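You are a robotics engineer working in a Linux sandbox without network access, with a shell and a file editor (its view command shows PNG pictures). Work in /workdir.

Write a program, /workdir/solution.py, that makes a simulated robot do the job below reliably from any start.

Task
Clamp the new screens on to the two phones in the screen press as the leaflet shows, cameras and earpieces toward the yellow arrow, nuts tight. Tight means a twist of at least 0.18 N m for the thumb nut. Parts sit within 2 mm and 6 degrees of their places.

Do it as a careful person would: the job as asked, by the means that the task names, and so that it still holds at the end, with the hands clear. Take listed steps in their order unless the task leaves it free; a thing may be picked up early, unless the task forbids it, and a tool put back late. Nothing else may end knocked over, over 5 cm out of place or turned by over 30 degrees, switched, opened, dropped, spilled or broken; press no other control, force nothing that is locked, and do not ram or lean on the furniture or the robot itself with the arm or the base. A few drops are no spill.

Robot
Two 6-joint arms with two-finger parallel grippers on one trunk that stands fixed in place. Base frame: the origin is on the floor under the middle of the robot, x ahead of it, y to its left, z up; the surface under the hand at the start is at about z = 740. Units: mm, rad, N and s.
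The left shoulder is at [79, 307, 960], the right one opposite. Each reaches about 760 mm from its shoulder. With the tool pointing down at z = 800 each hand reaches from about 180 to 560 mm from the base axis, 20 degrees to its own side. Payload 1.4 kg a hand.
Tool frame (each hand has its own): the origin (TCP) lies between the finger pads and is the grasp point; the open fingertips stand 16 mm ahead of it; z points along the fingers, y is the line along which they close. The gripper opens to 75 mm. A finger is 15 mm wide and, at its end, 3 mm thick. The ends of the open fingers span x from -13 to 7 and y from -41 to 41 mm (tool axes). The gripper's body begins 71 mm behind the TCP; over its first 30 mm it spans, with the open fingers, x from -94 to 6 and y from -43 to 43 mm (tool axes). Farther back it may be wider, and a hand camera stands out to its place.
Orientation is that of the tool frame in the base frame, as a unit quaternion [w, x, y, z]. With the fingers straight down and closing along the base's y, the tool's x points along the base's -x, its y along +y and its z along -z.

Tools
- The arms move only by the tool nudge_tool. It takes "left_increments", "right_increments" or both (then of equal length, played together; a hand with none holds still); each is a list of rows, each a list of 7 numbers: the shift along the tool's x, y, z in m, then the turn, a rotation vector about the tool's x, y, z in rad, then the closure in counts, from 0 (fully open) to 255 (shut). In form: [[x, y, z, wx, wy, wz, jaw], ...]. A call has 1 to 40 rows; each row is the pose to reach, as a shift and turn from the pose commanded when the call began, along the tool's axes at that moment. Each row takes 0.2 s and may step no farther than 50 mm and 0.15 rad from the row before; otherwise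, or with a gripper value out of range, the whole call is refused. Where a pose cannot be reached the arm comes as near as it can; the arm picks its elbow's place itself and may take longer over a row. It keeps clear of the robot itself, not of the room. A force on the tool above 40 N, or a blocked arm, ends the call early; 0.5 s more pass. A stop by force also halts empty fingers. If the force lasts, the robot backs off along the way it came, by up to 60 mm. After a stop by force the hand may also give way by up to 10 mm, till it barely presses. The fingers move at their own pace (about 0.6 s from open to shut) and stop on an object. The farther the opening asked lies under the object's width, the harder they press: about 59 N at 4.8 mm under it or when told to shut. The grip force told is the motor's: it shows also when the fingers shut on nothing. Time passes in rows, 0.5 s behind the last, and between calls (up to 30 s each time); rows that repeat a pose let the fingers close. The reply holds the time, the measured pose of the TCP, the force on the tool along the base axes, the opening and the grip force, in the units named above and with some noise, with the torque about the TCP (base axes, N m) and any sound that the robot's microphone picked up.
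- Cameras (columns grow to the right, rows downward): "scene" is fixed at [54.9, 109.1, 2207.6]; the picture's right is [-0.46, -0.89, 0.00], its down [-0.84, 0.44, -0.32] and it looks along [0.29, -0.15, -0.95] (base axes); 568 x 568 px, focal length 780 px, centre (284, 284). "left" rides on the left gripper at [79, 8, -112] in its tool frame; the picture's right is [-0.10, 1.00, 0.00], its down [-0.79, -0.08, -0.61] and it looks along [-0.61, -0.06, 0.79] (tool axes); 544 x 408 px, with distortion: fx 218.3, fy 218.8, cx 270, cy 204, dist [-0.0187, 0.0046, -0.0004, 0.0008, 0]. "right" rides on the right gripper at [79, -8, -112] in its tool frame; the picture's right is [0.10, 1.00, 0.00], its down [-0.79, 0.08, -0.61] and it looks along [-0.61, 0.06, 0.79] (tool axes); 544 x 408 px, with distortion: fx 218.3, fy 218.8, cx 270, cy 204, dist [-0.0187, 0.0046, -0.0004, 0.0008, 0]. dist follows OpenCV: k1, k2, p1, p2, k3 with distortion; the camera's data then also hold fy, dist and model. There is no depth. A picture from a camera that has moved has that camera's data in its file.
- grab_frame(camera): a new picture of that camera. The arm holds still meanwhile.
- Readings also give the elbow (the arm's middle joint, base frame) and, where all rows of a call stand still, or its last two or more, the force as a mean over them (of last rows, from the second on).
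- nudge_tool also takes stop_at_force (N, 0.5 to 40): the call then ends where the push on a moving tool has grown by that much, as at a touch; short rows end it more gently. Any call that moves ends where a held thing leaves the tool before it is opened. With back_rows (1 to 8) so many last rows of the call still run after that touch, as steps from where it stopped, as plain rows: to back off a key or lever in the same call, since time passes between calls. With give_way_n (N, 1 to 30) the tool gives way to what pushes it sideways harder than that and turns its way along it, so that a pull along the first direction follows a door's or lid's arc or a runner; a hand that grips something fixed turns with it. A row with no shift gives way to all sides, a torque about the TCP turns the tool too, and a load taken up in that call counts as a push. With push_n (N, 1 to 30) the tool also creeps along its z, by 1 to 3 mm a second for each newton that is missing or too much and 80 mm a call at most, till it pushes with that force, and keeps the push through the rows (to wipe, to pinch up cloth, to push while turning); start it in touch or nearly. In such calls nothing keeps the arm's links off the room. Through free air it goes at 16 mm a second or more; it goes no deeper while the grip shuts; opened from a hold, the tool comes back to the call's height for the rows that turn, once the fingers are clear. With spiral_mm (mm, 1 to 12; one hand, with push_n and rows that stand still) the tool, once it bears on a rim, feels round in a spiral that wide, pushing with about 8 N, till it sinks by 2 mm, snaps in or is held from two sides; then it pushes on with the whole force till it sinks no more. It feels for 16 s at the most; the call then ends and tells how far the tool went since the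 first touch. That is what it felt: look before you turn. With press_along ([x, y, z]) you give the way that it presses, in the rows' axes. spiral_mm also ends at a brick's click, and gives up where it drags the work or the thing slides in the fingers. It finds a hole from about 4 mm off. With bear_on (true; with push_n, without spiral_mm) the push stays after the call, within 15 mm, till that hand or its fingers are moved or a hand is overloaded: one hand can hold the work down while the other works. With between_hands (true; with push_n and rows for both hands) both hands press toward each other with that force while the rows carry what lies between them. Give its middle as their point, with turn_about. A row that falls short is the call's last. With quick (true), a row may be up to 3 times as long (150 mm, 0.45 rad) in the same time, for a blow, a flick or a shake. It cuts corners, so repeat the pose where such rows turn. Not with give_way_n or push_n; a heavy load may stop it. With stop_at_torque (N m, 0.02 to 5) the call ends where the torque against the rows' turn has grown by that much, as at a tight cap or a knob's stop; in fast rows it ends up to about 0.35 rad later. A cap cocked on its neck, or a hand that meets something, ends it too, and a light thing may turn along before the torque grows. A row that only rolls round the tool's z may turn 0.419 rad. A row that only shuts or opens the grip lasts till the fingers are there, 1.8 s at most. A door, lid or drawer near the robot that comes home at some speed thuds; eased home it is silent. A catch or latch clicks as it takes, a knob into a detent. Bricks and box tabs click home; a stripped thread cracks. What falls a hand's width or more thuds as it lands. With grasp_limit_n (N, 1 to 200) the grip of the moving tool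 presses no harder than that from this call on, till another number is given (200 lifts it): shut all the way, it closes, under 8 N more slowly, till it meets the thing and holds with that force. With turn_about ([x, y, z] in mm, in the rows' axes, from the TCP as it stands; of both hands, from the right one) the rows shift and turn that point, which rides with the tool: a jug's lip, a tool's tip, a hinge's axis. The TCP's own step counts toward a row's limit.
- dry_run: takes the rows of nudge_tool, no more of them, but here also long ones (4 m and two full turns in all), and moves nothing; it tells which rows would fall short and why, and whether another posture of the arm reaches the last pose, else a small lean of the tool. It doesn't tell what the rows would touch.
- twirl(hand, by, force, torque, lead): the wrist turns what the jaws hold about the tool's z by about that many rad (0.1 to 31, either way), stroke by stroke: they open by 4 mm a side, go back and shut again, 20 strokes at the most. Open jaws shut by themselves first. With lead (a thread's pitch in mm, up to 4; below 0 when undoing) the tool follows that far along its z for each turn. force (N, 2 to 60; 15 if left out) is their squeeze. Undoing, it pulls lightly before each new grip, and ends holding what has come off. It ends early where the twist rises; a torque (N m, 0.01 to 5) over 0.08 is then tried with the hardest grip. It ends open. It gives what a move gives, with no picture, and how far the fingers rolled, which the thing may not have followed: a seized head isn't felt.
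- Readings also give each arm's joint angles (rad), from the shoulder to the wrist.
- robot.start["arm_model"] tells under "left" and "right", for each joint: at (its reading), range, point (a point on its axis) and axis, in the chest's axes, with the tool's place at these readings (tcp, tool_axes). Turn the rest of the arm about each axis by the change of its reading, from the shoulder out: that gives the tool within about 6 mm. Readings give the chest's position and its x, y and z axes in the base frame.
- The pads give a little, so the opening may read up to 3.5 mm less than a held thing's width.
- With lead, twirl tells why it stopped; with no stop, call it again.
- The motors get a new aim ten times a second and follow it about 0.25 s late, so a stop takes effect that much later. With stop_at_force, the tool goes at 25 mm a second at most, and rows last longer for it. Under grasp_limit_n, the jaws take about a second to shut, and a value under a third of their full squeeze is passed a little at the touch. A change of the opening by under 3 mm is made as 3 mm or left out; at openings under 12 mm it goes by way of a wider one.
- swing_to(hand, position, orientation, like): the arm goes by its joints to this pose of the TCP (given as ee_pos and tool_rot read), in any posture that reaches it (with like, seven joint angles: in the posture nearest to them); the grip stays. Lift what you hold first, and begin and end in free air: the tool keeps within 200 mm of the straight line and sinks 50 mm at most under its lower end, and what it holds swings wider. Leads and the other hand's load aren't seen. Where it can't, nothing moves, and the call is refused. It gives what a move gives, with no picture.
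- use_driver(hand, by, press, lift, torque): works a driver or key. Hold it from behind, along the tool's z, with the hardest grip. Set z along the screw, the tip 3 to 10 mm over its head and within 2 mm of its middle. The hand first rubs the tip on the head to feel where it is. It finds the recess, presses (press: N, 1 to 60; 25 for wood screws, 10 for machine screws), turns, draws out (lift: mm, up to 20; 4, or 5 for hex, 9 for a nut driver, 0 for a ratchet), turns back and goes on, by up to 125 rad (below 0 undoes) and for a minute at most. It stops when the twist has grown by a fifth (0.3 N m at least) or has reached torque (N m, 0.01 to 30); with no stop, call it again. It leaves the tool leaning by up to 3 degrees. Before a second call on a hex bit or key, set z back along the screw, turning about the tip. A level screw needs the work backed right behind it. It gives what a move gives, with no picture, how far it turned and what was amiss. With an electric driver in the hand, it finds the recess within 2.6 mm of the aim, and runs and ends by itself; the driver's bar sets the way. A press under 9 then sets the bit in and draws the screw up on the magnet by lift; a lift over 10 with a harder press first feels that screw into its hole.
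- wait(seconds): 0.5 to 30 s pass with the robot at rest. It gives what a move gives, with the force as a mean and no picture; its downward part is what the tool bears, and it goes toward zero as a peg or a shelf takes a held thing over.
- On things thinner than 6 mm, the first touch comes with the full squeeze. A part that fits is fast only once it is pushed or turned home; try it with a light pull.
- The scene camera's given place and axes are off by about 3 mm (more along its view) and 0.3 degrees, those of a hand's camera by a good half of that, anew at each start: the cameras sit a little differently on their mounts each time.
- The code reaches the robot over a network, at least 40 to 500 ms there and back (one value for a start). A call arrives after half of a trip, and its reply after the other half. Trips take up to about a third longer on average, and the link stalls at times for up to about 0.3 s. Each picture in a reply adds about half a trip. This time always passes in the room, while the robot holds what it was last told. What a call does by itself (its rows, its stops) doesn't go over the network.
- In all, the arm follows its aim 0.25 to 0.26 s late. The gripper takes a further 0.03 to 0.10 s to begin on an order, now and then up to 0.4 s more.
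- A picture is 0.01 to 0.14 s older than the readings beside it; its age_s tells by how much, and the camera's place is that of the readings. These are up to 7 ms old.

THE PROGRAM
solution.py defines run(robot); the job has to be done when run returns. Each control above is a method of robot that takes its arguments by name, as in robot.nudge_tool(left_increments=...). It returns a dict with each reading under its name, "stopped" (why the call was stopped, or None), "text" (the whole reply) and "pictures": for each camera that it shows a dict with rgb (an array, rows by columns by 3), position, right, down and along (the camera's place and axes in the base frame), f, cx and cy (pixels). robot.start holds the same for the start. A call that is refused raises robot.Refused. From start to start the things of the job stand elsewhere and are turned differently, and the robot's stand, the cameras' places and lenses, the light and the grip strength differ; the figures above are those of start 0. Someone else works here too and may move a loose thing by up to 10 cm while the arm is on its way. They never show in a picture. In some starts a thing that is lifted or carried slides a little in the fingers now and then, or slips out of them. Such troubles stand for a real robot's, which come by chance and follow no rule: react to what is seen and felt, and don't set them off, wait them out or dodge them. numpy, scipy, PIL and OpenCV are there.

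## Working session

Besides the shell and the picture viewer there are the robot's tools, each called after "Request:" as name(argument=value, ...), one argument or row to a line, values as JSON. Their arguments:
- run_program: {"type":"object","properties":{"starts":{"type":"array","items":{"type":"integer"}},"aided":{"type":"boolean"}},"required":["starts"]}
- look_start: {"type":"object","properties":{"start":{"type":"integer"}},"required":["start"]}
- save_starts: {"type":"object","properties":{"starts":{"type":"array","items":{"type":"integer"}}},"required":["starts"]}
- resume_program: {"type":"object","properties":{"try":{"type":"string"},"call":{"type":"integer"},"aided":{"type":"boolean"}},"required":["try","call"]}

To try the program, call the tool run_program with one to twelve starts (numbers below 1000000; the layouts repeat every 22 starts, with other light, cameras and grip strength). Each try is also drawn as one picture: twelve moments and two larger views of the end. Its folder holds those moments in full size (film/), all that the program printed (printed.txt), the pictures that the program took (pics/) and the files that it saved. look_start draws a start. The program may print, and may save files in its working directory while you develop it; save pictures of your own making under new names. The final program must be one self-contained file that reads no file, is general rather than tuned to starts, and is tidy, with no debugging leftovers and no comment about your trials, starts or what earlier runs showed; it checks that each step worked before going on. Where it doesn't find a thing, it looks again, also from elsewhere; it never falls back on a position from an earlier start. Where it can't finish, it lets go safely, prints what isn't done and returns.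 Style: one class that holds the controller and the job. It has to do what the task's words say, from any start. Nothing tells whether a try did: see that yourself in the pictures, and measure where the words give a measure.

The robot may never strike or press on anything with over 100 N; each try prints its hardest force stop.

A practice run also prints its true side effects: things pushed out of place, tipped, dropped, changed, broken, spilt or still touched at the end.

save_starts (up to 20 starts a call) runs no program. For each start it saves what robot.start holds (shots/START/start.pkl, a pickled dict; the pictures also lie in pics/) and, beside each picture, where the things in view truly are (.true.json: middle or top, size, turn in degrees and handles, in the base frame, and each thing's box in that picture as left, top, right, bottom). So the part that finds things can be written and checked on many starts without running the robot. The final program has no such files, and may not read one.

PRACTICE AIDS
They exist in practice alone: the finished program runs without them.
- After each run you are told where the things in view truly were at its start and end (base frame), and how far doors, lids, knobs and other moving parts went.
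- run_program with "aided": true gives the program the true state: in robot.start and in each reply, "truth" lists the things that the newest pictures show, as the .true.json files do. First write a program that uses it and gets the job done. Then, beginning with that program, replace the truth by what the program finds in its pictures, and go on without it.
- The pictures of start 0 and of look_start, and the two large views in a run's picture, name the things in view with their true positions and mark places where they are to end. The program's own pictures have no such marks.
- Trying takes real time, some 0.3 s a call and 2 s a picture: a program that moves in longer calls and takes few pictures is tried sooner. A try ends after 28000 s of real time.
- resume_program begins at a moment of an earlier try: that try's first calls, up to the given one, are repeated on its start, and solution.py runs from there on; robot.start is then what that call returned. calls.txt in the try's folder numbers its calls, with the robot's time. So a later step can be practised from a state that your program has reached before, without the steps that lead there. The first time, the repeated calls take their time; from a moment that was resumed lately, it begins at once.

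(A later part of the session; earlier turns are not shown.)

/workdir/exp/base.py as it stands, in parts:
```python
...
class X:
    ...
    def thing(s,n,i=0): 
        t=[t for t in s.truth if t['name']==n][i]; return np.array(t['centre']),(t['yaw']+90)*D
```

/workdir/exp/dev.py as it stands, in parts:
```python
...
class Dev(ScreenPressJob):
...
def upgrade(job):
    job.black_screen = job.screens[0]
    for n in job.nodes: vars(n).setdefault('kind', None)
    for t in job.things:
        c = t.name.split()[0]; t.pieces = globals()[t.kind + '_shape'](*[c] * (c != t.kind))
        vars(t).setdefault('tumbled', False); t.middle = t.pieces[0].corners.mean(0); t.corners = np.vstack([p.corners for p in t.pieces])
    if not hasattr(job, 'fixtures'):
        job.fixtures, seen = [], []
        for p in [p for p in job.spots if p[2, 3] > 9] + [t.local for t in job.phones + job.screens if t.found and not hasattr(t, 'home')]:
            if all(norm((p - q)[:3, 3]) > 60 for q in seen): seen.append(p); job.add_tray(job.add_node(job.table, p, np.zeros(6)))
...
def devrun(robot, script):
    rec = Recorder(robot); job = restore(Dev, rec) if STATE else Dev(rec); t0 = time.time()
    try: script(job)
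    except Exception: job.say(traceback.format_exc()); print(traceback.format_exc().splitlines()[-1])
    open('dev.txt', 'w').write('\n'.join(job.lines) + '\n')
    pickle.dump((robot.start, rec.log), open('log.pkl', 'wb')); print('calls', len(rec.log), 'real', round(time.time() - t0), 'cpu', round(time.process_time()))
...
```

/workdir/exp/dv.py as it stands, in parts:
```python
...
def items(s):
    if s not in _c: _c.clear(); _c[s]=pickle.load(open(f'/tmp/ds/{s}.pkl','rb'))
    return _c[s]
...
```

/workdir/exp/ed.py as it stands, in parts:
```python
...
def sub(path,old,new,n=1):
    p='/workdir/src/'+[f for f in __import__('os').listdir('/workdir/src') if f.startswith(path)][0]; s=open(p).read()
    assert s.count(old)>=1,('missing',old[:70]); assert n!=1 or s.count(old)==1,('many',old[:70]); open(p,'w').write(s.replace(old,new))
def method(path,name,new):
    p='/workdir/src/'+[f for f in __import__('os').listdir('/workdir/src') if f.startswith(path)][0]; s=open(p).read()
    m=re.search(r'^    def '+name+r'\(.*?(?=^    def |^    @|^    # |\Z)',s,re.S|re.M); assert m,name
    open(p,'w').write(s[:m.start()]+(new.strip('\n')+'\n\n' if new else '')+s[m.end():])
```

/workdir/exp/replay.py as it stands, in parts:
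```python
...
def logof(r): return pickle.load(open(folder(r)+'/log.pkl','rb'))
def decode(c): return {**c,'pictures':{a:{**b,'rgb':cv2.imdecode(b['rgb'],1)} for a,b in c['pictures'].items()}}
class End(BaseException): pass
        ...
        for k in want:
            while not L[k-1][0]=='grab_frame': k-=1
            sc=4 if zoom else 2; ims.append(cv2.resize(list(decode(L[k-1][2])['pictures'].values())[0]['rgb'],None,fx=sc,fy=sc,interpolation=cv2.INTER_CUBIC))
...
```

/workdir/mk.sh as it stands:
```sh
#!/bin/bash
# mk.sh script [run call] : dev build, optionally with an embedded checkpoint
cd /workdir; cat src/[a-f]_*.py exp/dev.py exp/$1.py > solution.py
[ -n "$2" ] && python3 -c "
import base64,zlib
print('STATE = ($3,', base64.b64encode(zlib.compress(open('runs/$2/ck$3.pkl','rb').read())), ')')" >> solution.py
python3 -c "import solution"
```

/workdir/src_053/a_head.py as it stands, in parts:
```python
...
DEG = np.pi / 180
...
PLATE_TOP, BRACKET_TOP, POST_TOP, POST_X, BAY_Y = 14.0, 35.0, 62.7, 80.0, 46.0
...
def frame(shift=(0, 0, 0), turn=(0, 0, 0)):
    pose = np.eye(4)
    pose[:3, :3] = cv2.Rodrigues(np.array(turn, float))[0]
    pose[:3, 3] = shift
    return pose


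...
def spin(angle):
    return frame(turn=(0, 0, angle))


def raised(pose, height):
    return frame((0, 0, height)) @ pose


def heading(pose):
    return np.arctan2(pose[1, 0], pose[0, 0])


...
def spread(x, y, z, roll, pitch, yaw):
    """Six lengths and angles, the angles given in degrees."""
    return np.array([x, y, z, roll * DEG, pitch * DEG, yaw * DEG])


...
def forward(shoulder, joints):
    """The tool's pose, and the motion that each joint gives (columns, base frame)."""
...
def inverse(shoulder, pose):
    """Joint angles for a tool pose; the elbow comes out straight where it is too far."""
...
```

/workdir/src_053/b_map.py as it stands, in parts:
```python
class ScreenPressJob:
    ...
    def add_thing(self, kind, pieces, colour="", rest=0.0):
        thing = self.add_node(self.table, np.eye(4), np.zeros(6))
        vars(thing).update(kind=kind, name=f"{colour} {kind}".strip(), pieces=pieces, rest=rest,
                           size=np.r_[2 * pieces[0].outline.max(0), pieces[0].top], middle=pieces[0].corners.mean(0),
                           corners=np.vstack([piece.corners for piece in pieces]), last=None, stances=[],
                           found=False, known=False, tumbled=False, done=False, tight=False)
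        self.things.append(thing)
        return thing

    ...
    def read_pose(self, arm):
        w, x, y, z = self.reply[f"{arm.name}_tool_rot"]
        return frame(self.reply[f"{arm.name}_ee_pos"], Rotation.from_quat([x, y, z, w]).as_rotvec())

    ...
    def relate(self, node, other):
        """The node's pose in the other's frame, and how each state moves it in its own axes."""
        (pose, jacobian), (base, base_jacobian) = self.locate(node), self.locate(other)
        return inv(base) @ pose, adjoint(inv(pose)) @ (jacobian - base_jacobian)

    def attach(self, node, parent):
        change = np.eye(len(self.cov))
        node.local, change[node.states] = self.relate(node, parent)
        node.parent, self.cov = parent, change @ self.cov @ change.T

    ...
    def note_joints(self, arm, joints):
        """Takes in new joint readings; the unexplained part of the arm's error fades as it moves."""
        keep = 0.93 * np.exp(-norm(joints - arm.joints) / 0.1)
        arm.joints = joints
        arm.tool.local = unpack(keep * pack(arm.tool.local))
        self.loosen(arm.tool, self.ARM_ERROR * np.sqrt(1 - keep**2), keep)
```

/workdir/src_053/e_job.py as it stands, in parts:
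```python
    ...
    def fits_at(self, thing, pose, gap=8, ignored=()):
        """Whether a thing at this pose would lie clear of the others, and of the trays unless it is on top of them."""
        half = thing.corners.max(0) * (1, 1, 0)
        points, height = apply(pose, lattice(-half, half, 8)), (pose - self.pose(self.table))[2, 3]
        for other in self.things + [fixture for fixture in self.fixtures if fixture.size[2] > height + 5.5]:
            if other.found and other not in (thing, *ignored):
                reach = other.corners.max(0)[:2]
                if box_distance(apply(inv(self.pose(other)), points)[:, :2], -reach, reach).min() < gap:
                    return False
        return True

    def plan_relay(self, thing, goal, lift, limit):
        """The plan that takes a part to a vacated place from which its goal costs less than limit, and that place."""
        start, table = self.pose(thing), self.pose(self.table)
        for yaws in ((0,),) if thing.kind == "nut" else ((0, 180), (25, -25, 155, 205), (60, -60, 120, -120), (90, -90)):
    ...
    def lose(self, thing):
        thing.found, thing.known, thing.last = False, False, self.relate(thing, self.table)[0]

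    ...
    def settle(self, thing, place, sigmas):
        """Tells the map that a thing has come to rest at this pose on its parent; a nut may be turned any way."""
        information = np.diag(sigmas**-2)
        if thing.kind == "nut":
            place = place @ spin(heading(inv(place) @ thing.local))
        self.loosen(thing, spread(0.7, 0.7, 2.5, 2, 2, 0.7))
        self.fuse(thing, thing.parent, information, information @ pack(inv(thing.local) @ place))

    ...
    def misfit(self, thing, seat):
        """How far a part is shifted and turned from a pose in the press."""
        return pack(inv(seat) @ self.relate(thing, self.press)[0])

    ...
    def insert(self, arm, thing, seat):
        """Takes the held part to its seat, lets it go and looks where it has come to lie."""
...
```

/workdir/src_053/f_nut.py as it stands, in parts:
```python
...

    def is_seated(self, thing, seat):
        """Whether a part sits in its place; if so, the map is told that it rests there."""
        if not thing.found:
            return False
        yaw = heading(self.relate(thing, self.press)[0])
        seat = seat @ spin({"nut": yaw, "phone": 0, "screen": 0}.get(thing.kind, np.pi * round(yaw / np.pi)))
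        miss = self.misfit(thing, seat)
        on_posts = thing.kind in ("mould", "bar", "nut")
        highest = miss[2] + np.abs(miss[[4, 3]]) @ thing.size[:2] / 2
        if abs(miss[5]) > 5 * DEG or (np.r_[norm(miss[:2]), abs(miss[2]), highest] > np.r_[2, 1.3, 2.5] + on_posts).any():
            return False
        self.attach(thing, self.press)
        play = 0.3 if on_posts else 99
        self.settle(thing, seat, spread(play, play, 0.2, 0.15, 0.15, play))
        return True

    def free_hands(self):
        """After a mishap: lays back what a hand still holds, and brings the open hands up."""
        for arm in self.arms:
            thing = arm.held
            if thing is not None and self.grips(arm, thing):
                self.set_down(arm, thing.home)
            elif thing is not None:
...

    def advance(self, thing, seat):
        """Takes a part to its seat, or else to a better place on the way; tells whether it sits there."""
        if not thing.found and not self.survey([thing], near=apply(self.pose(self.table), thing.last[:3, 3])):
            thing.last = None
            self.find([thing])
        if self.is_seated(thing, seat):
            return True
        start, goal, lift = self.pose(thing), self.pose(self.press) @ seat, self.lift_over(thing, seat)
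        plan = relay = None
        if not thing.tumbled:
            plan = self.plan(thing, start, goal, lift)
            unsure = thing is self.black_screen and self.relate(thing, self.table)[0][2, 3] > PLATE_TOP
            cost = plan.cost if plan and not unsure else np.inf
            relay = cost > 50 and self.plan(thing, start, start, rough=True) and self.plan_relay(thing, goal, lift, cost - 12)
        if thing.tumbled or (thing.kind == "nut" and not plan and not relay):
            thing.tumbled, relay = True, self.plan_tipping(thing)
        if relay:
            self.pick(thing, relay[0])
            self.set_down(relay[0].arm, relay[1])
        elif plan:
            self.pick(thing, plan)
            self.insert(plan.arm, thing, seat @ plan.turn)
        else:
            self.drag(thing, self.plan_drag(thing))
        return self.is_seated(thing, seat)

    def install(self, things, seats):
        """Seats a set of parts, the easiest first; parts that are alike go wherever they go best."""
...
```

```bash
cd /workdir && for r in runs/035_* runs/048_* runs/049_* runs/054_*; do grep -B1 "SEATED black" $r/dev.txt | tr '\n' ' ' | sed -E 's/\[[0-9]+\] +see //; s/ F .*//; s/(whi|red|blu|pad|nut|bar)[a-z]*:[0-9.\/M]+ //g' | sed "s|^|$(basename $r) |" | cut -c1-150; echo; done; cat src/d_move.py | sed -n '/def servo/,/^    def [a-z_]*(self.*XXXX/p' | head -60
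```

```text
035_start35 pre:0.97/1 blascr:0.91/0  [188] SEATED black screen [ 0.2  0.3  0.3  0.1 -0.   0.1]

035_start37 pre:1.00/1 blascr:0.82/1  [160] SEATED black screen [-0.3  0.2  0.1  0.1 -0.6  0. ]

035_start39 pre:0.98/1 blascr:0.87/0  [216] SEATED black screen [ 0.8  0.1  0.3  0.2  0.2 -0.2]

035_start40 pre:1.00/1 blascr:0.97/1  [174] SEATED black screen [ 1.4 -0.2  0.3  0.3  0.5 -0.3]

035_start41 pre:1.00/1 blascr:0.74/2  [198] SEATED black screen [-0.2  0.1 -0.1  0.1 -0.7  0.1]

035_start67 pre:1.00/0 blascr:0.93/1  [145] SEATED black screen [-0.1  0.3 -0.2  0.  -0.2 -0.6]

035_start71 pre:1.00/1 blascr:0.92/11  [186] SEATED black screen [-3.4  0.2  2.2 -0.3  2.  -0.6]

035_start74 pre:1.00/1 blascr:0.93/1  [220] SEATED black screen [ 1.2 -1.  -0.  -0.   0.3 -0.4]

035_start78 pre:0.98/1 blascr:0.89/1  [163] SEATED black screen [ 1.   0.  -0.2 -0.   0.4 -0.6]

035_start80 pre:1.00/1 blascr:0.84/13  [483] SEATED black screen [-1.5 -1.1  2.4 -0.4  2.4 -0.1]

035_start86 pre:0.92/1 blascr:0.67/1  [132] SEATED black screen [ 0.5 -0.1  0.4  0.2 -0.3 -0. ]

035_start87 pre:0.96/0 blascr:0.95/1  [164] SEATED black screen [-0.1  0.1 -0.1 -0.1 -0.2 -0.9]

048_start100 pre:1.00/1 blascr:0.97/0  [157] SEATED black screen [-0.3 -0.2  0.3  0.1  0.2 -0.4]


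048_start105 pre:0.98/1 blascr:0.85/1  [213] SEATED black screen [ 1.4  0.1  0.1 -0.2  0.3 -0.1]

048_start109 pre:0.98/1 blascr:0.95/1  [147] SEATED black screen [ 1.3 -0.4  0.1  0.1  0.4 -0.3]

048_start88 pre:1.00/1 blascr:0.96/1  [174] SEATED black screen [ 1.  -0.   0.1  0.1  0.3 -0.7]

048_start89 pre:0.98/0 blascr:0.88/1  [149] SEATED black screen [ 0.5  0.3 -0.2  0.1  0.1  0.1]

048_start90 pre:0.98/1 blascr:0.91/0  [144] SEATED black screen [-0.1 -0.1  0.2  0.1 -0.1 -0.2]

048_start91 pre:1.00/0 blascr:0.92/1  [171] SEATED black screen [ 1.4 -0.5  0.2  0.3  0.4 -0. ]

048_start93 pre:1.00/2 blascr:0.85/0  [180] SEATED black screen [ 0.2 -0.7  0.1  0.1 -0.1 -0. ]

048_start94 pre:0.96/0 blascr:0.78/1  [171] SEATED black screen [-0.9 -3.4  0.9 -0.2  0.1 -0.3]

048_start96 pre:1.00/1 blascr:0.87/11  [184] SEATED black screen [-3.6 -0.7  2.3 -0.4  1.6 -0.2]

048_start98 pre:1.00/1 blascr:0.87/1  [174] SEATED black screen [ 1.  -0.7  0.3  0.1  0.4 -0.5]

049_start100 pre:1.00/1 blascr:0.91/0  [154] SEATED black screen [ 0.4  0.3  0.3 -0.1  0.3 -0.3]

049_start101 pre:0.97/0 blascr:0.90/1  [154] SEATED black screen [-0.2  0.2  0.1  0.1 -0.2  0. ]

049_start102 pre:1.00/0 blascr:0.77/1  [168] SEATED black screen [ 0.5 -0.  -0.2  0.1 -0.1 -0.1]

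049_start111 pre:1.00/0 blascr:0.96/1  [155] SEATED black screen [-0.1  0.  -0.1 -0.3 -0.2 -0.3]

049_start112 pre:1.00/0 blascr:0.93/0  [154] SEATED black screen [ 0.3  0.2  0.1  0.2 -0.  -0.6]

049_start116 pre:1.00/0 blascr:0.85/1  [195] SEATED black screen [-0.1 -4.   1.1 -0.2  0.8  0.1]

049_start122 pre:1.00/1 blascr:0.98/1  [170] SEATED black screen [ 0.7 -0.   0.2 -0.1  0.6 -0.2]

049_start124 pre:1.00/1 blascr:0.97/2  [176] SEATED black screen [ 1.9  0.2  0.2  0.2  0.4 -0.1]

049_start92 pre:1.00/1 blascr:0.95/1  [162] SEATED black screen [ 1.5 -0.2  0.2  0.1  0.4 -0.4]

049_start95 pre:0.99/2 blascr:0.71/1  [170] SEATED black screen [ 0.2 -0.5 -0.2  0.1 -0.7 -0.2]

049_start97 pre:1.00/1 blascr:0.93/1  [198] SEATED black screen [ 1.1  0.4 -0.1  0.1  0.4 -0. ]

049_start99 pre:1.00/1 blascr:0.72/2  [170] SEATED black screen [ 0.3 -0.3 -0.2  0.1 -0.5 -0.3]

054_start138 pre:1.00/0 blascr:0.79/3  [186] SEATED black screen [-0.5 -3.5  1.2  0.   1.  -0. ]

    def servo(self, arm, node, goal, tolerance, observe, straight=0.0, give=0.0):
        """Lands and looks, again and again, till a frame on the hand is at goal().
        In the end twice the tolerance will do, and give times more where something may be in the way."""
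        sag = arm.sag
        for number in range(18):
            self.land(arm, goal() @ self.relate(arm.tool, node)[0], straight)
            observe()
            error = pack(inv(goal()) @ self.pose(node))
            self.trace_servo(node, error, tolerance)
            late, miss = max(number - 5, 0) / 12, np.abs(error / tolerance).max()
            if miss < 1 + late + give * late**3:
                arm.sag = arm.sag if miss < 2 else sag
                return
            if norm(error[:3]) > (9 if number > 4 else 25):
                break
        arm.sag = sag
        raise RuntimeError(f"the {arm.name} hand did not settle")

    def trace_servo(self, *a):
        pass
```

```bash
cd /workdir && for r in 035_start71 035_start80 048_start94 048_start96 049_start116 054_start138; do echo == $r; grep -v drive runs/$r/dev.txt | grep -B3 -A9 -m1 "SEATED black" | sed -E 's/(whi|red|blu|pad|nut|bar)[a-z]*:[0-9.\/M]+ //g; s/ F .*//' | cut -c1-130; done; sed -n '/def loosen/,/def attach/p;/def fuse/,/^$/p' src/b_map.py
```

```text
== 035_start71
[183] LOWERED black screen [-0.6  0.1  3.3 -0.1  0.2 -0.2]
[184]    jaws 70.4 70.6 0.0
[186]       see pre:1.00/1 blascr:0.92/11 
[186] SEATED black screen [-3.4  0.2  2.2 -0.3  2.  -0.6]
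[186] PICK black screen right lean 5 cost 4 [-0.9  0.  16.8] at [ 499.5 -138.5  760.7]
[189]       see pre:0.95/0 blascr:0.89/0 
[189] earpiece [np.float32(1.7752147), np.float32(-0.5534458)]
[191]       see pre:0.98/0 blascr:0.72/0 
[191]    servo tool [-0.7  3.7 -1.9  0.3 -0.7 -0.3] 2.4
[193]       see pre:1.00/0 blascr:0.87/0 
[193]    servo tool [-0.5  1.   0.6 -0.2 -0.2 -0.1] 0.8
[194]    jaws 0 55.7 9.2
[195]       see blascr:0.73/1 [ -1.5  -0.1  12.4  -0.8 175.   -0.4]
== 035_start80
[480] LOWERED black screen [ 0.1 -0.9  5.7  0.  -0.3  0.2]
[481]    jaws 70.4 70.5 0.0
[483]       see pre:1.00/1 blascr:0.84/13 
[483] SEATED black screen [-1.5 -1.1  2.4 -0.4  2.4 -0.1]
[483] PICK black screen right lean 10 cost 7 [-1.8  0.  17.3] at [485.8 -86.4 776.9]
[486]       see pre:0.99/0 blascr:0.95/1 
[486] earpiece [np.float32(1.812708), np.float32(-0.3956354)]
[488]       see pre:1.00/0 blascr:0.96/0 
[488]    servo tool [ 2.   1.5  0.7 -0.2  0.1 -0.3] 1.0
[489]    jaws 0 55.4 6.7
[490]       see [ -2.5  -0.3  13.8   0.1 169.9   0.2]
[490] DOWN [ 309. -401.   11.]
[493]       see blascr:0.99/1 [ -3.2  -0.2  13.9  -0.3 169.6   0.4]
== 048_start94
[168] LOWERED black screen [-0.6 -0.1  3.4  0.2  1.1 -0. ]
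[169]    jaws 70.4 70.6 0.0
[171]       see pre:0.96/0 blascr:0.78/1 
[171] SEATED black screen [-0.9 -3.4  0.9 -0.2  0.1 -0.3]
[171] PICK black screen right lean 5 cost 1 [-0.9  0.  16.8] at [ 373.8 -160.4  775.4]
[173]       see pre:0.99/0 blascr:0.66/1 
[173] earpiece [np.float32(2.3863294), np.float32(-0.54009527)]
[175]       see pre:0.98/0 blascr:0.78/1M 
[175]    servo tool [-0.9 -3.1  1.  -0.1  0.2 -0.2] 2.1
[177]       see pre:0.96/0 blascr:0.76/0 
[177]    servo tool [-1.  -0.  -0.5  0.3 -0.2  0.1] 0.7
[178]    jaws 0 55.4 6.9
[179]       see blascr:0.77/5 [ -0.6   2.3  17.4  -0.2 174.8   0.3]
== 048_start96
[181] LOWERED black screen [ 0.7 -0.5  4.9 -0.3 -0.2 -0.1]
[182]    jaws 70.4 70.6 0.1
[184]       see pre:1.00/1 blascr:0.87/11 
[184] SEATED black screen [-3.6 -0.7  2.3 -0.4  1.6 -0.2]
[184] PICK black screen right lean 5 cost 4 [-0.9  0.  16.8] at [ 494.5 -100.1  763.9]
[187]       see pre:0.97/0 blascr:0.97/1 
[187] earpiece [np.float32(1.6264225), np.float32(-0.5167926)]
[189]       see pre:0.98/0 blascr:0.82/1 
[189]    servo tool [ 1.3  2.1  0.5  0.2 -0.4 -0.6] 1.4
[191]       see pre:1.00/0 blascr:0.83/1 
[191]    servo tool [ 0.5 -0.5  0.1  0.3  0.2 -0.1] 0.3
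[192]    jaws 0 55.4 9.0
[193]       see blascr:0.80/1 [ -0.6   0.   14.3  -0.2 174.3  -0.7]
== 049_start116
[192] LOWERED black screen [-0.2 -0.5  3.8  0.  -0.2 -0.1]
[193]    jaws 70.2 70.1 0.1
[195]       see pre:1.00/0 blascr:0.85/1 
[195] SEATED black screen [-0.1 -4.   1.1 -0.2  0.8  0.1]
[195] PICK black screen right lean 5 cost 1 [-0.9  0.  16.8] at [ 374.9 -159.   764.6]
[197]       see pre:0.98/0 blascr:0.65/1 
[197] earpiece [np.float32(2.6568124), np.float32(-0.7095763)]
[199]       see pre:1.00/0 blascr:0.81/3M 
[199]    servo tool [-0.7 -2.2  1.3 -0.4  0.8 -0.2] 1.7
[201]       see pre:1.00/0 blascr:0.72/0 
[201]    servo tool [-0.1 -0.9 -0.3 -0.1  0.1  0.1] 0.6
[202]    jaws 0 55.4 7.5
[203]       see blascr:0.74/7 [ -0.8   2.8  16.5  -0.3 175.    0. ]
== 054_start138
[183] LOWERED black screen [ 0.2 -0.3  4.2  0.3  0.9 -0. ]
[184]    jaws 70.6 70.5 0.2
[186]       see pre:1.00/0 blascr:0.79/3 
[186] SEATED black screen [-0.5 -3.5  1.2  0.   1.  -0. ]
[186] PICK black screen right lean 5 cost 1 [-0.9  0.  16.8] at [ 376.6 -159.7  771.6]
[188]       see pre:0.99/0 blascr:0.70/0 
[188] earpiece [np.float32(2.5149896), np.float32(-0.50739795)]
[190]       see pre:0.94/0 blascr:0.78/1M 
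[190]    servo tool [-1.4 -1.7  0.2  0.1  0.5 -0.1] 1.1
[192]       see pre:0.98/0 blascr:0.76/2 
[192]    servo tool [ 0.2 -1.2 -0.4 -0.4  0.2 -0.3] 0.8
[193]    jaws 0 55.6 7.4
[194]       see blascr:0.83/7 [ -1.4   2.4  16.7  -0.4 175.4   1.1]
    def loosen(self, node, sigmas, keep=1.0):
        """Makes a frame less certain. A nut is round, so its frame is never turned."""
        self.cov[node.states] *= keep
        self.cov[:, node.states] *= keep
        self.cov[node.states, node.states] += np.diag(np.square(sigmas) * (1, 1, 1, 1, 1, node.kind != "nut"))

    def fuse(self, node, other, information, pull):
    def fuse(self, node, other, information, pull):
        """Takes in a measurement of the node's pose in the other's frame, in information form."""
        """Takes in a measurement of the node's pose in the other's frame, in information form."""
        before, jacobian = self.relate(node, other)
        before, jacobian = self.relate(node, other)
        link = self.cov @ jacobian.T
        link = self.cov @ jacobian.T
        prior = jacobian @ link
        prior = jacobian @ link
        gain = link @ inv(np.eye(6) + information @ prior)
        gain = link @ inv(np.eye(6) + information @ prior)
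        goal = before @ unpack(jacobian @ gain @ pull)
        goal = before @ unpack(jacobian @ gain @ pull)
        for _ in range(2):
        for _ in range(2):
            step = link @ solve(prior + 1e-12 * np.eye(6), pack(inv(self.relate(node, other)[0]) @ goal))
            step = link @ solve(prior + 1e-12 * np.eye(6), pack(inv(self.relate(node, other)[0]) @ goal))
            for each in self.nodes:
            for each in self.nodes:
                each.local = each.local @ unpack(step[each.states])
                each.local = each.local @ unpack(step[each.states])
            for arm in self.arms:
            for arm in self.arms:
                arm.errors = arm.errors + step[arm.states]
                arm.errors = arm.errors + step[arm.states]
        self.cov = self.cov - gain @ information @ link.T
        self.cov = self.cov - gain @ information @ link.T
        self.cov = (self.cov + self.cov.T) / 2
        self.cov = (self.cov + self.cov.T) / 2


    def note_joints(self, arm, joints):
        """Takes in new joint readings; the unexplained part of the arm's error fades as it moves."""
        keep = 0.93 * np.exp(-norm(joints - arm.joints) / 0.1)
        arm.joints = joints
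        arm.tool.local = unpack(keep * pack(arm.tool.local))
        self.loosen(arm.tool, self.ARM_ERROR * np.sqrt(1 - keep**2), keep)
```

```bash
cd /workdir && cat exp/ov.py; cat > exp/crop.py <<'E'
import sys; sys.path.insert(0,'exp')
from replay import *
ims=[]
for a in sys.argv[1:]:
    r,k=a.split(':'); k=int(k); _,L=logof(r)
    while L[k-1][0]!='grab_frame': k-=1
    im=list(decode(L[k-1][2])['pictures'].values())[0]['rgb'][20:270,160:380]
    im=(255*(im/255.)**.6).astype('uint8'); im=cv2.resize(im,None,fx=2.4,fy=2.4,interpolation=cv2.INTER_CUBIC); cv2.putText(im,a,(4,18),0,.6,(255,255,0),2); ims.append(im)
while len(ims)%3: ims.append(ims[0]*0)
cv2.imwrite('v/a.png',np.vstack([np.hstack(ims[i:i+3]) for i in range(0,len(ims),3)])[...,::-1])
E
python3 exp/crop.py 035_start71:186 035_start80:483 048_start96:184 048_start94:171 049_start116:195 054_start138:186
```

```text
"""ov.py RUN:call[,call] ... [--zoom]: overlays from several runs, using each run's own program, starting from the nearest checkpoint"""
import sys,re; sys.path.insert(0,'/workdir/exp')
from replay import *
def replay(run,want,hook,path=None):
    m=load(path or folder(run)+"/solution.py"); m.checkpoint=lambda j:None; rb=Play(run,max(want))
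    cks=[int(re.findall(r'ck(\d+)',f)[0]) for f in glob.glob(folder(run)+'/ck*.pkl')]
    class J(m.Dev):
        def track(s,view,*a,**k):
            super().track(view,*a,**k)
            if len(rb.log) in want: hook(m,s,view,len(rb.log))
    job=m.restore(J,rb) if m.STATE else J(rb)
    import io,contextlib
    try:
        with contextlib.redirect_stdout(io.StringIO()): m.script(job)
    except End: pass
    return job
if __name__=='__main__':
    ims=[]; zoom='--zoom' in sys.argv
    for a in sys.argv[1:]:
        if a[0]=='-': continue
        run,c=a.split(':'); replay(run,list(map(int,c.split(','))),lambda m,s,v,k: ims.append(overlay(m,s,v,4 if zoom else 2)))
    ims=[im[300:860,720:1440] if zoom else im[:570,130:950] for im in ims]
    if len(ims)>1: ims+=[ims[0]*0]*(len(ims)%2); ims=[np.hstack(ims[i:i+2]) for i in range(0,len(ims),2)]
    cv2.imwrite('/workdir/v/a.png',np.vstack(ims)[...,::-1])
```

View /workdir/v/a.png

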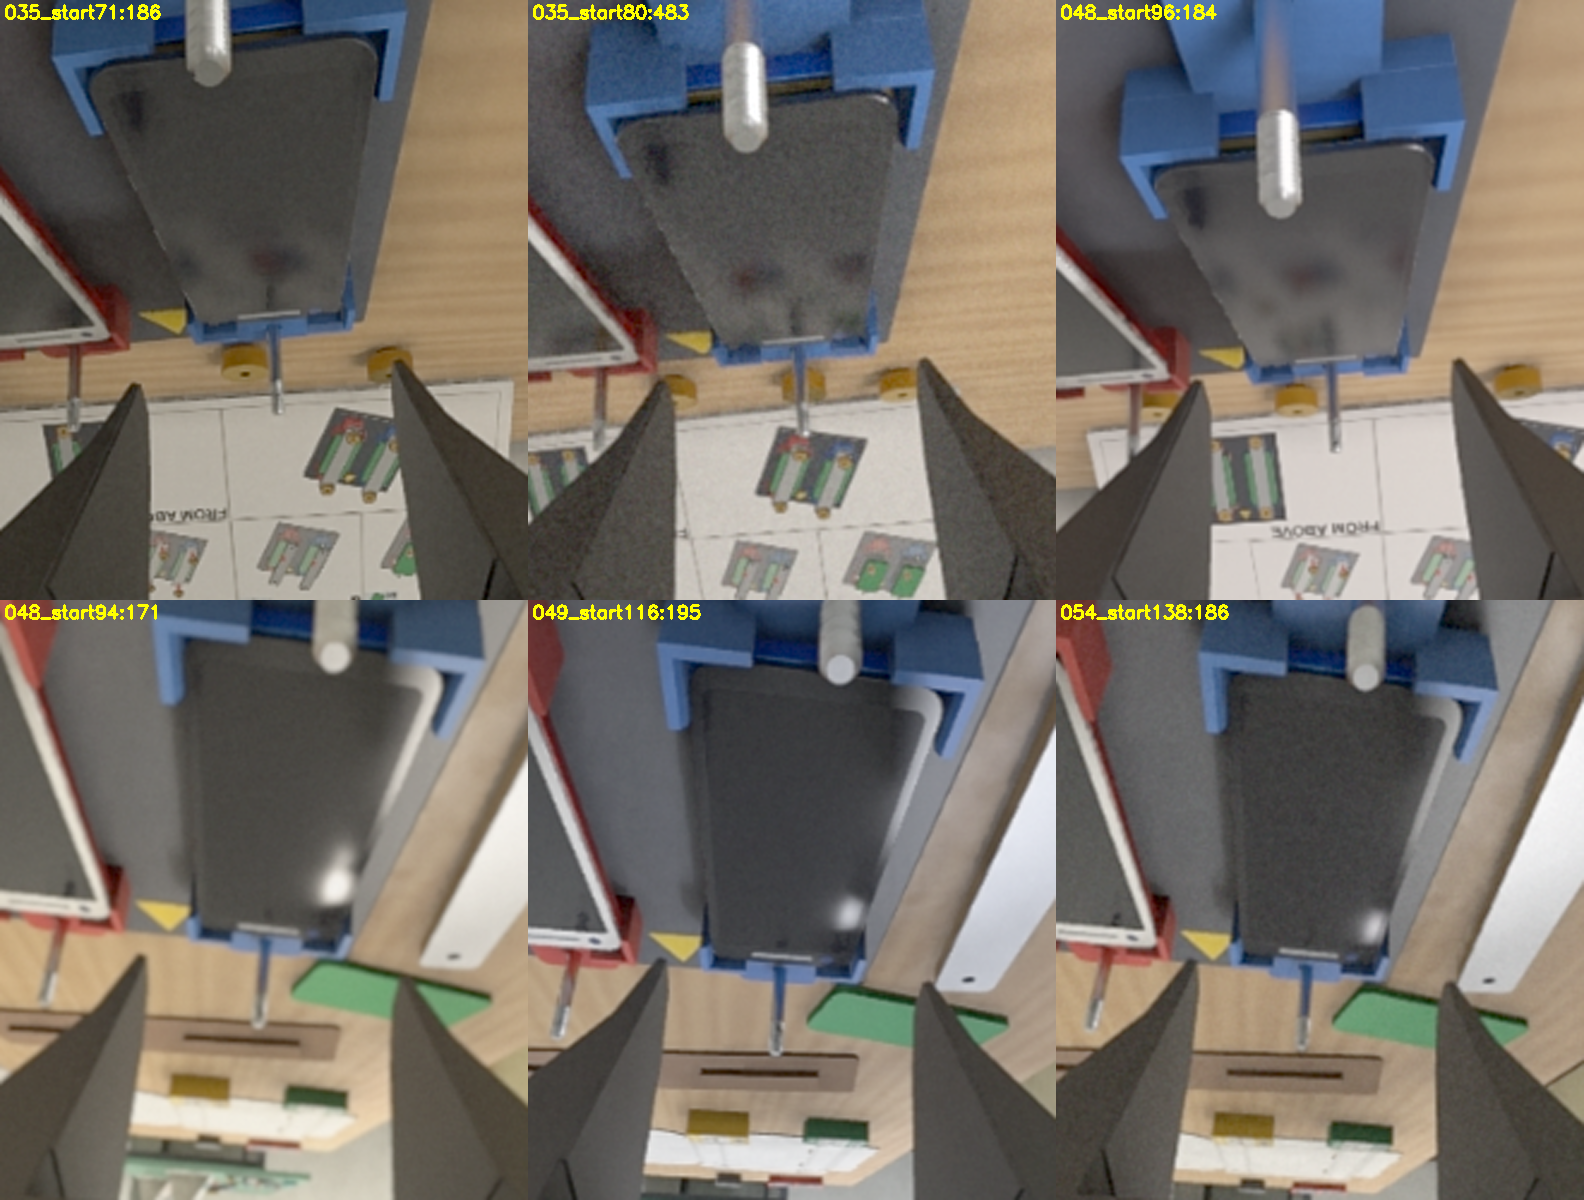

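```bash
cd /workdir && cat exp/x10.py exp/ed.py; sed -n '/def park/,/def rise/p;/def use(/,/^$/p' src/d_move.py | head -60; grep -c "" /dev/null; for r in runs/035_* runs/048_* runs/049_* runs/054_*; do grep -h SEATED $r/dev.txt; done | sed -E 's/^\[[0-9]+\] SEATED //; s/ F .*//; s/[][]//g' | python3 -c "
import sys,numpy as np,collections
D=collections.defaultdict(list)
for l in sys.stdin:
    w=l.split(); D[' '.join(w[:-6])].append(list(map(float,w[-6:])))
for k,v in D.items():
    v=np.array(v); op=any(s in k for s in('mould','bar','nut')); sz=(92,18) if op and k!='nut' else (13,13) if op else (59,28)
    hi=v[:,2]+np.radians(np.abs(v[:,[4,3]]))@sz; bad=(np.c_[np.hypot(v[:,0],v[:,1]),abs(v[:,2]),hi]>np.r_[2,1.3,2.5]+op).any(1)
    print(k,len(v),'bad',bad.sum(),v[bad].tolist() if 'black' not in k else '', 'max ok hi',hi[~bad].max().round(1))
"
```

```text
Dev.find = lambda s, things: (things is s.things and STATE is not None) or ScreenPressJob.find(s, things)
def _tray(s, t):
    if STATE is None or t.kind is None: ScreenPressJob.add_tray(s, t)
Dev.add_tray = _tray
Dev.clamp = lambda s: None
def _install(s, things, seats):
    if things is not s.nuts: ScreenPressJob.install(s, things, seats)
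Dev.install = _install
def script(job): job.run()
def run(robot): devrun(robot, script)
import re
def sub(path,old,new,n=1):
    p='/workdir/src/'+[f for f in __import__('os').listdir('/workdir/src') if f.startswith(path)][0]; s=open(p).read()
    assert s.count(old)>=1,('missing',old[:70]); assert n!=1 or s.count(old)==1,('many',old[:70]); open(p,'w').write(s.replace(old,new))
def method(path,name,new):
    p='/workdir/src/'+[f for f in __import__('os').listdir('/workdir/src') if f.startswith(path)][0]; s=open(p).read()
    m=re.search(r'^    def '+name+r'\(.*?(?=^    def |^    @|^    # |\Z)',s,re.S|re.M); assert m,name
    open(p,'w').write(s[:m.start()]+(new.strip('\n')+'\n\n' if new else '')+s[m.end():])
    def park(self, arm):
        if not arm.parked:
            y = max(420 * arm.side, self.wall + 100)
            self.travel(arm, hand_pose((250, y, 960), (y - arm.shoulder[1]) / 240))
            arm.parked = True

    def use(self, arm):
    def use(self, arm):
        """Gets the other arm out of this one's way."""
        """Gets the other arm out of this one's way."""
        for other in self.arms:
        for other in self.arms:
            if other is not arm:
            if other is not arm:
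                self.park(other)
                self.park(other)
        arm.parked = False
        arm.parked = False


    def set_jaws(self, arm, opening, **options):
        arm.jaw = closure(opening)
        self.send(arm, [arm.command] * 2, **options)

    def grips(self, arm, thing):
        return (4 if thing.tumbled else thing.size[1] - 5) < self.opening(arm) < thing.size[1] + 2

    def look(self, arm, *things):
        view = self.take_view(arm)
        self.track(view, things)
        return view

    def servo(self, arm, node, goal, tolerance, observe, straight=0.0, give=0.0):
        """Lands and looks, again and again, till a frame on the hand is at goal().
        In the end twice the tolerance will do, and give times more where something may be in the way."""
        sag = arm.sag
        for number in range(18):
            self.land(arm, goal() @ self.relate(arm.tool, node)[0], straight)
            observe()
            error = pack(inv(goal()) @ self.pose(node))
            self.trace_servo(node, error, tolerance)
            late, miss = max(number - 5, 0) / 12, np.abs(error / tolerance).max()
            if miss < 1 + late + give * late**3:
                arm.sag = arm.sag if miss < 2 else sag
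                return
            if norm(error[:3]) > (9 if number > 4 else 25):
                break
        arm.sag = sag
        raise RuntimeError(f"the {arm.name} hand did not settle")

    def trace_servo(self, *a):
        pass

0
red mould 37 bad 0 [] max ok hi 0.7
blue mould 37 bad 0 [] max ok hi 0.6
red phone 37 bad 0 [] max ok hi 0.5
blue phone 37 bad 0 [] max ok hi 0.5
white screen 37 bad 0 [] max ok hi 0.5
black screen 43 bad 7  max ok hi 1.5
pad 72 bad 0 [] max ok hi 1.6
bar 70 bad 0 [] max ok hi 1.9
nut 134 bad 0 [] max ok hi 1.1
```

```bash
cd /workdir && python3 - <<'E'
import sys; sys.path.insert(0,'exp')
from ed import *
method('f','is_seated','''
    def is_seated(self, thing, seat):
        """Whether a part sits in its place; if so, the map is told that it rests there.
        Glare on the black screen's rim can make it seem farther aside than its pocket lets it lie."""
        if not thing.found:
            return False
        yaw = heading(self.relate(thing, self.press)[0])
        seat = seat @ spin({"nut": yaw, "phone": 0, "screen": 0}.get(thing.kind, np.pi * round(yaw / np.pi)))
        miss = self.misfit(thing, seat)
        on_posts = thing.kind in ("mould", "bar", "nut")
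        glare = thing is self.black_screen and thing.parent is self.press and 1.8 < abs(miss[1]) < 5
        highest = miss[2] + np.abs(miss[[4, 3]]) @ thing.size[:2] / 2
        misses = np.r_[abs(miss[0]) if glare else norm(miss[:2]), abs(miss[2]), highest]
        if abs(miss[5]) > 5 * DEG or (misses > np.r_[2, 1.3, 2.5] + on_posts + 0.6 * glare).any():
            return False
        self.attach(thing, self.press)
        if glare:
            thing.local = seat
        play = 0.3 if on_posts else 99
        self.settle(thing, seat, spread(play, play, 0.2, 0.15, 0.15, play))
        return True
''')
sub('f','''    def advance(self, thing, seat):''','''    def phone_is_ready(self, screen, seat, covered):
        """Fingers that lift a screen may catch the phone under it, so that is sought and seated anew once it lies bare."""
        phone = self.phones[self.screens.index(screen)]
        if covered:
            phone.doubted = True
        elif phone.doubted:
            if phone.done:
                phone.done = False
                self.lose(phone)
            phone.done = self.advance(phone, raised(seat, -phone.size[2]))
            phone.doubted = not phone.done
        return phone.done

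    def advance(self, thing, seat):''')
sub('f','''            return True
        start, goal, lift =''','''            return True
        stacked = self.relate(thing, self.table)[0][2, 3] > PLATE_TOP
        if thing.kind == "screen" and not self.phone_is_ready(thing, seat, stacked):
            return False
        start, goal, lift =''')
sub('f','''            unsure = thing is self.black_screen and self.relate(thing, self.table)[0][2, 3] > PLATE_TOP
''','''            unsure = thing is self.black_screen and stacked
''')
sub('b','found=False, known=False, tumbled=False, done=False, tight=False)','found=False, known=False, tumbled=False, done=False, doubted=False, tight=False)')
E
sed -n '/def travel/,/def park/p' src/d_move.py; sed -n '/def send/,/def drive/p' src/d_move.py; grep -n "swing_to" -B8 -A6 src/d_move.py | head -40
```

```text
    def travel(self, arm, pose):
        """Goes up, across and down to a pose."""
        if not arm.anchored:
            self.rise(arm)
            self.anchor(arm)
        up, down = self.climb(arm, self.pose(arm.tool)), self.climb(arm, pose)[::-1]
        first, last = self.posture(arm, up[-1]), self.posture(arm, down[0])
        shares = eased(np.abs(last - first).max() / (0.07 if arm.held is None else 0.035) + 1)
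        across = [up[-1]] + [self.lifted(arm, arm.foot.local @ forward(ORIGIN, first + share * (last - first))[0])
                             for share in shares]
        places = np.array([pose[:3, 3] for pose in across])
        ramp = (places[:, 2] - np.maximum(norm(places[:, None, :2] - places[:, :2], axis=2) - 8, 0)).max(1)
        across = [self.within_reach(arm, raised(pose, height - pose[2, 3])) for pose, height in zip(across, ramp)]
        self.follow(arm, up[1:] + across + down)

    def park(self, arm):
    def send(self, arm, poses, **options):
        """Commands the tool through these poses, one a row."""
        for first in range(0, len(poses), 40):
            batch = poses[first:first + 40]
            steps = [pack(inv(arm.command) @ pose) / (1000, 1000, 1000, 1, 1, 1) for pose in batch]
            rows = [[*step.tolist(), arm.jaw] for step in steps]
            self.reply = self.robot.nudge_tool(**{f"{arm.name}_increments": rows}, **options)
            self.note_joints(arm, inverse(arm.shoulder, self.read_pose(arm)))
            arm.command = batch[-1]
            if self.reply["stopped"] or ("out of reach" in self.reply["text"] and not np.allclose(steps, 0)):
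                for each in self.arms:
                    each.command, each.anchored = forward(each.shoulder, each.joints + each.sag)[0], False
                if "stop_at_torque" in options and "torque" in (self.reply["stopped"] or ""):
                    return
                self.berth += "robot's body" in self.reply["text"]
                raise RuntimeError(self.reply["stopped"] or f"the {arm.name} arm fell short")

    def lever(self, arm, joints):
        """How each joint moves the tool's origin and turns the tool, along the base axes."""
        pose, motions = forward(arm.shoulder, joints)
        return adjoint(frame(-pose[:3, 3])) @ motions

    def drive(self, arm, path, pushes=(0, 0, 0), **options):
30-                return tipped
31-            tipped = frame(pose[:3, 3]) @ outward @ frame(-pose[:3, 3]) @ tipped
32-        return pose
33-
34-    def anchor(self, arm):
35-        """Makes the commanded pose known, since all other moves are relative to it."""
36-        pose = forward(arm.shoulder, np.clip(arm.joints + arm.sag, self.JOINT_LOW, self.JOINT_HIGH))[0]
37-        x, y, z, w = Rotation.from_matrix(pose[:3, :3]).as_quat()
38:        self.reply = self.robot.swing_to(hand=arm.name, position=pose[:3, 3].tolist(), orientation=[w, x, y, z])
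39-        arm.command, arm.anchored = pose, True
40-        self.note_joints(arm, inverse(arm.shoulder, self.read_pose(arm)))
41-
42-    def send(self, arm, poses, **options):
43-        """Commands the tool through these poses, one a row."""
44-        for first in range(0, len(poses), 40):
```

```bash
cd /workdir && grep -E "PICK|DOWN" runs/054_start138/dev.txt | sed -n '8,14p' | cut -c1-120; sed -n '212,217p' runs/053_start138/calls.txt
sed -i "s/vars(t).setdefault('tumbled', False);/vars(t).setdefault('tumbled', False); vars(t).setdefault('doubted', False);/" exp/dev.py
cat > exp/x11.py <<'E'
def screens(job):
    h = PLATE_TOP + job.moulds[0].size[2] + job.phones[0].size[2]
    job.install(job.screens, [frame((*m.local[:2, 3], h)) for m in job.moulds])
Dev.assemble = screens
def script(job):
    job.reply = job.robot.start
    for arm in job.arms:
        job.note_joints(arm, inverse(arm.shoulder, job.read_pose(arm)))
        arm.command, arm.anchored = forward(arm.shoulder, arm.joints + arm.sag)[0], False
    job.phones[0].doubted = True
    job.run()
def run(robot): devrun(robot, script)
E
./mk.sh x11 054_start138 200
```

```text
[159] DOWN [412. 127.  11.]
[165] PICK black screen right lean 30 cost 29 [-5.4  0.  17.1] at [410.9 125.8 752.1]
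[186] PICK black screen right lean 5 cost 1 [-0.9  0.  16.8] at [ 376.6 -159.7  771.6]
[194] DOWN [ 400. -436.   11.]
[200] PICK black screen right lean 5 cost 5 [-0.9  0.  16.2] at [ 398.6 -436.2  752.9]
[223] PICK pad right lean 5 cost 1 [-0.9  0.  17.8] at [309.6  17.  741.6]
[240] PICK pad right lean -15 cost 19 [-2.7  0.  18.6] at [ 219.9 -285.   742.1]
212 474.3 s nudge_tool
213 474.4 s grab_frame
214 475.8 s nudge_tool
215 477.8 s nudge_tool
216 481.9 s nudge_tool
217 482.0 s grab_frame
```

Request:
resume_program(
  try="053_start138",
  call=215,
)

```text
start 138: the program ran to its end; ended at 575 s after 44 calls; force stops 0; side effects: none; picture: runs/055_start138/film.png
truly, at the start (base frame, mm): screen press middle [420.0, -162.0, 775.0], turned -8.0 degrees; blue phone mould middle [502.0, -5.0, 754.0], turned -96.0 degrees; screenless blue phone middle [417.0, 127.0, 758.0], turned -90.0 degrees; black phone screen middle [569.0, 128.0, 756.0], turned -90.0 degrees; pressure pad middle [314.0, 19.0, 747.0], turned -112.0 degrees; pressure bar middle [203.0, -136.0, 749.0], turned -1.0 degrees; red phone mould middle [419.0, -314.0, 754.0], turned -99.0 degrees; screenless red phone middle [247.0, -412.0, 758.0], turned -98.0 degrees; white phone screen middle [398.0, -434.0, 756.0], turned -98.0 degrees; pressure pad middle [221.0, -281.0, 747.0], turned -98.0 degrees; pressure bar middle [291.0, -128.0, 749.0], turned -1.0 degrees; thumb nut middle [579.0, -104.0, 752.0], turned -106.0 degrees; thumb nut middle [547.0, -174.0, 752.0], turned -90.0 degrees; thumb nut middle [560.0, -322.0, 752.0], turned -163.0 degrees; thumb nut middle [439.0, -530.0, 752.0], turned 34.0 degrees; beige parts mat middle [322.0, -423.0, 749.0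], turned -98.0 degrees
truly, at the end (base frame, mm): screen press middle [420.0, -162.0, 775.0], turned -8.0 degrees; blue phone mould middle [375.0, -157.0, 768.0], turned -8.0 degrees; screenless blue phone middle [375.0, -157.0, 769.0], turned -8.0 degrees; black phone screen middle [375.0, -157.0, 774.0], turned -8.0 degrees; pressure pad middle [314.0, 19.0, 747.0], turned -112.0 degrees; pressure bar middle [203.0, -136.0, 749.0], turned -1.0 degrees; red phone mould middle [465.0, -169.0, 768.0], turned -8.0 degrees; screenless red phone middle [465.0, -169.0, 769.0], turned -8.0 degrees; white phone screen middle [465.0, -169.0, 774.0], turned -8.0 degrees; pressure pad middle [221.0, -281.0, 747.0], turned -98.0 degrees; pressure bar middle [291.0, -128.0, 749.0], turned -1.0 degrees; thumb nut middle [579.0, -104.0, 752.0], turned -106.0 degrees; thumb nut middle [547.0, -174.0, 752.0], turned -90.0 degrees; thumb nut middle [560.0, -322.0, 752.0], turned -163.0 degrees; thumb nut middle [439.0, -530.0, 752.0], turned 34.0 degrees; beige parts mat middle [323.0, -423.0, 749.0], turned -98.0 degrees
truly, parts that move: return box right front ear turns from 90 (shut) to 0 (open) degrees: 0 at the start, 0 to 0 on the way, 0 at the end
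Both screens are clamped on, and all four nuts are tight.
calls 44 real 107 cpu 8
```

```bash
cd /workdir && grep -v drive runs/055_start138/dev.txt | grep -v -E "servo|see" | sed -E 's/ F .*//' | cut -c1-130 | head -40; python3 exp/replay.py 055_start138 5 --raw
```

```text
[4]   cand blue phone [ 406. -201.   11.] [0. 0. 1.] 0.57 0.60 11
[4]   cand blue phone [ 403. -201.   24.] [0. 0. 1.] 0.84 0.99 30
[4]   cand blue phone [ 400. -198.   36.] [0. 0. 1.] 0.95 0.97 20
[4]   cand blue phone [ 397. -195.   48.] [0. 0. 1.] 0.97 0.95 22
[4] PICK blue phone right lean 5 cost 3 [-0.9  0.  16.8] at [ 393.4 -196.6  781.5]
[11]    jaws 0 55.6 16.4
[20] LOWERED blue phone [-0.1  0.4  1.5  0.2  0.1 -0.2]
[21]    jaws 70.6 70.7 0.0
[23] SEATED blue phone [-0.   0.4 -0.4  0.1  0.2 -0.1]
[23] PICK black screen right lean 5 cost 5 [-0.9  0.  16.2] at [ 398.3 -436.9  752.9]
[25] earpiece [np.float32(1.8459775), np.float32(-0.43485767)]
[28]    jaws 0 55.4 9.3
[39] LOWERED black screen [-0.1 -0.1  3.8 -0.   0.  -0.2]
[40]    jaws 70.4 70.5 0.1
[42] SEATED black screen [0.  0.1 0.4 0.1 0.7 0.3]
```

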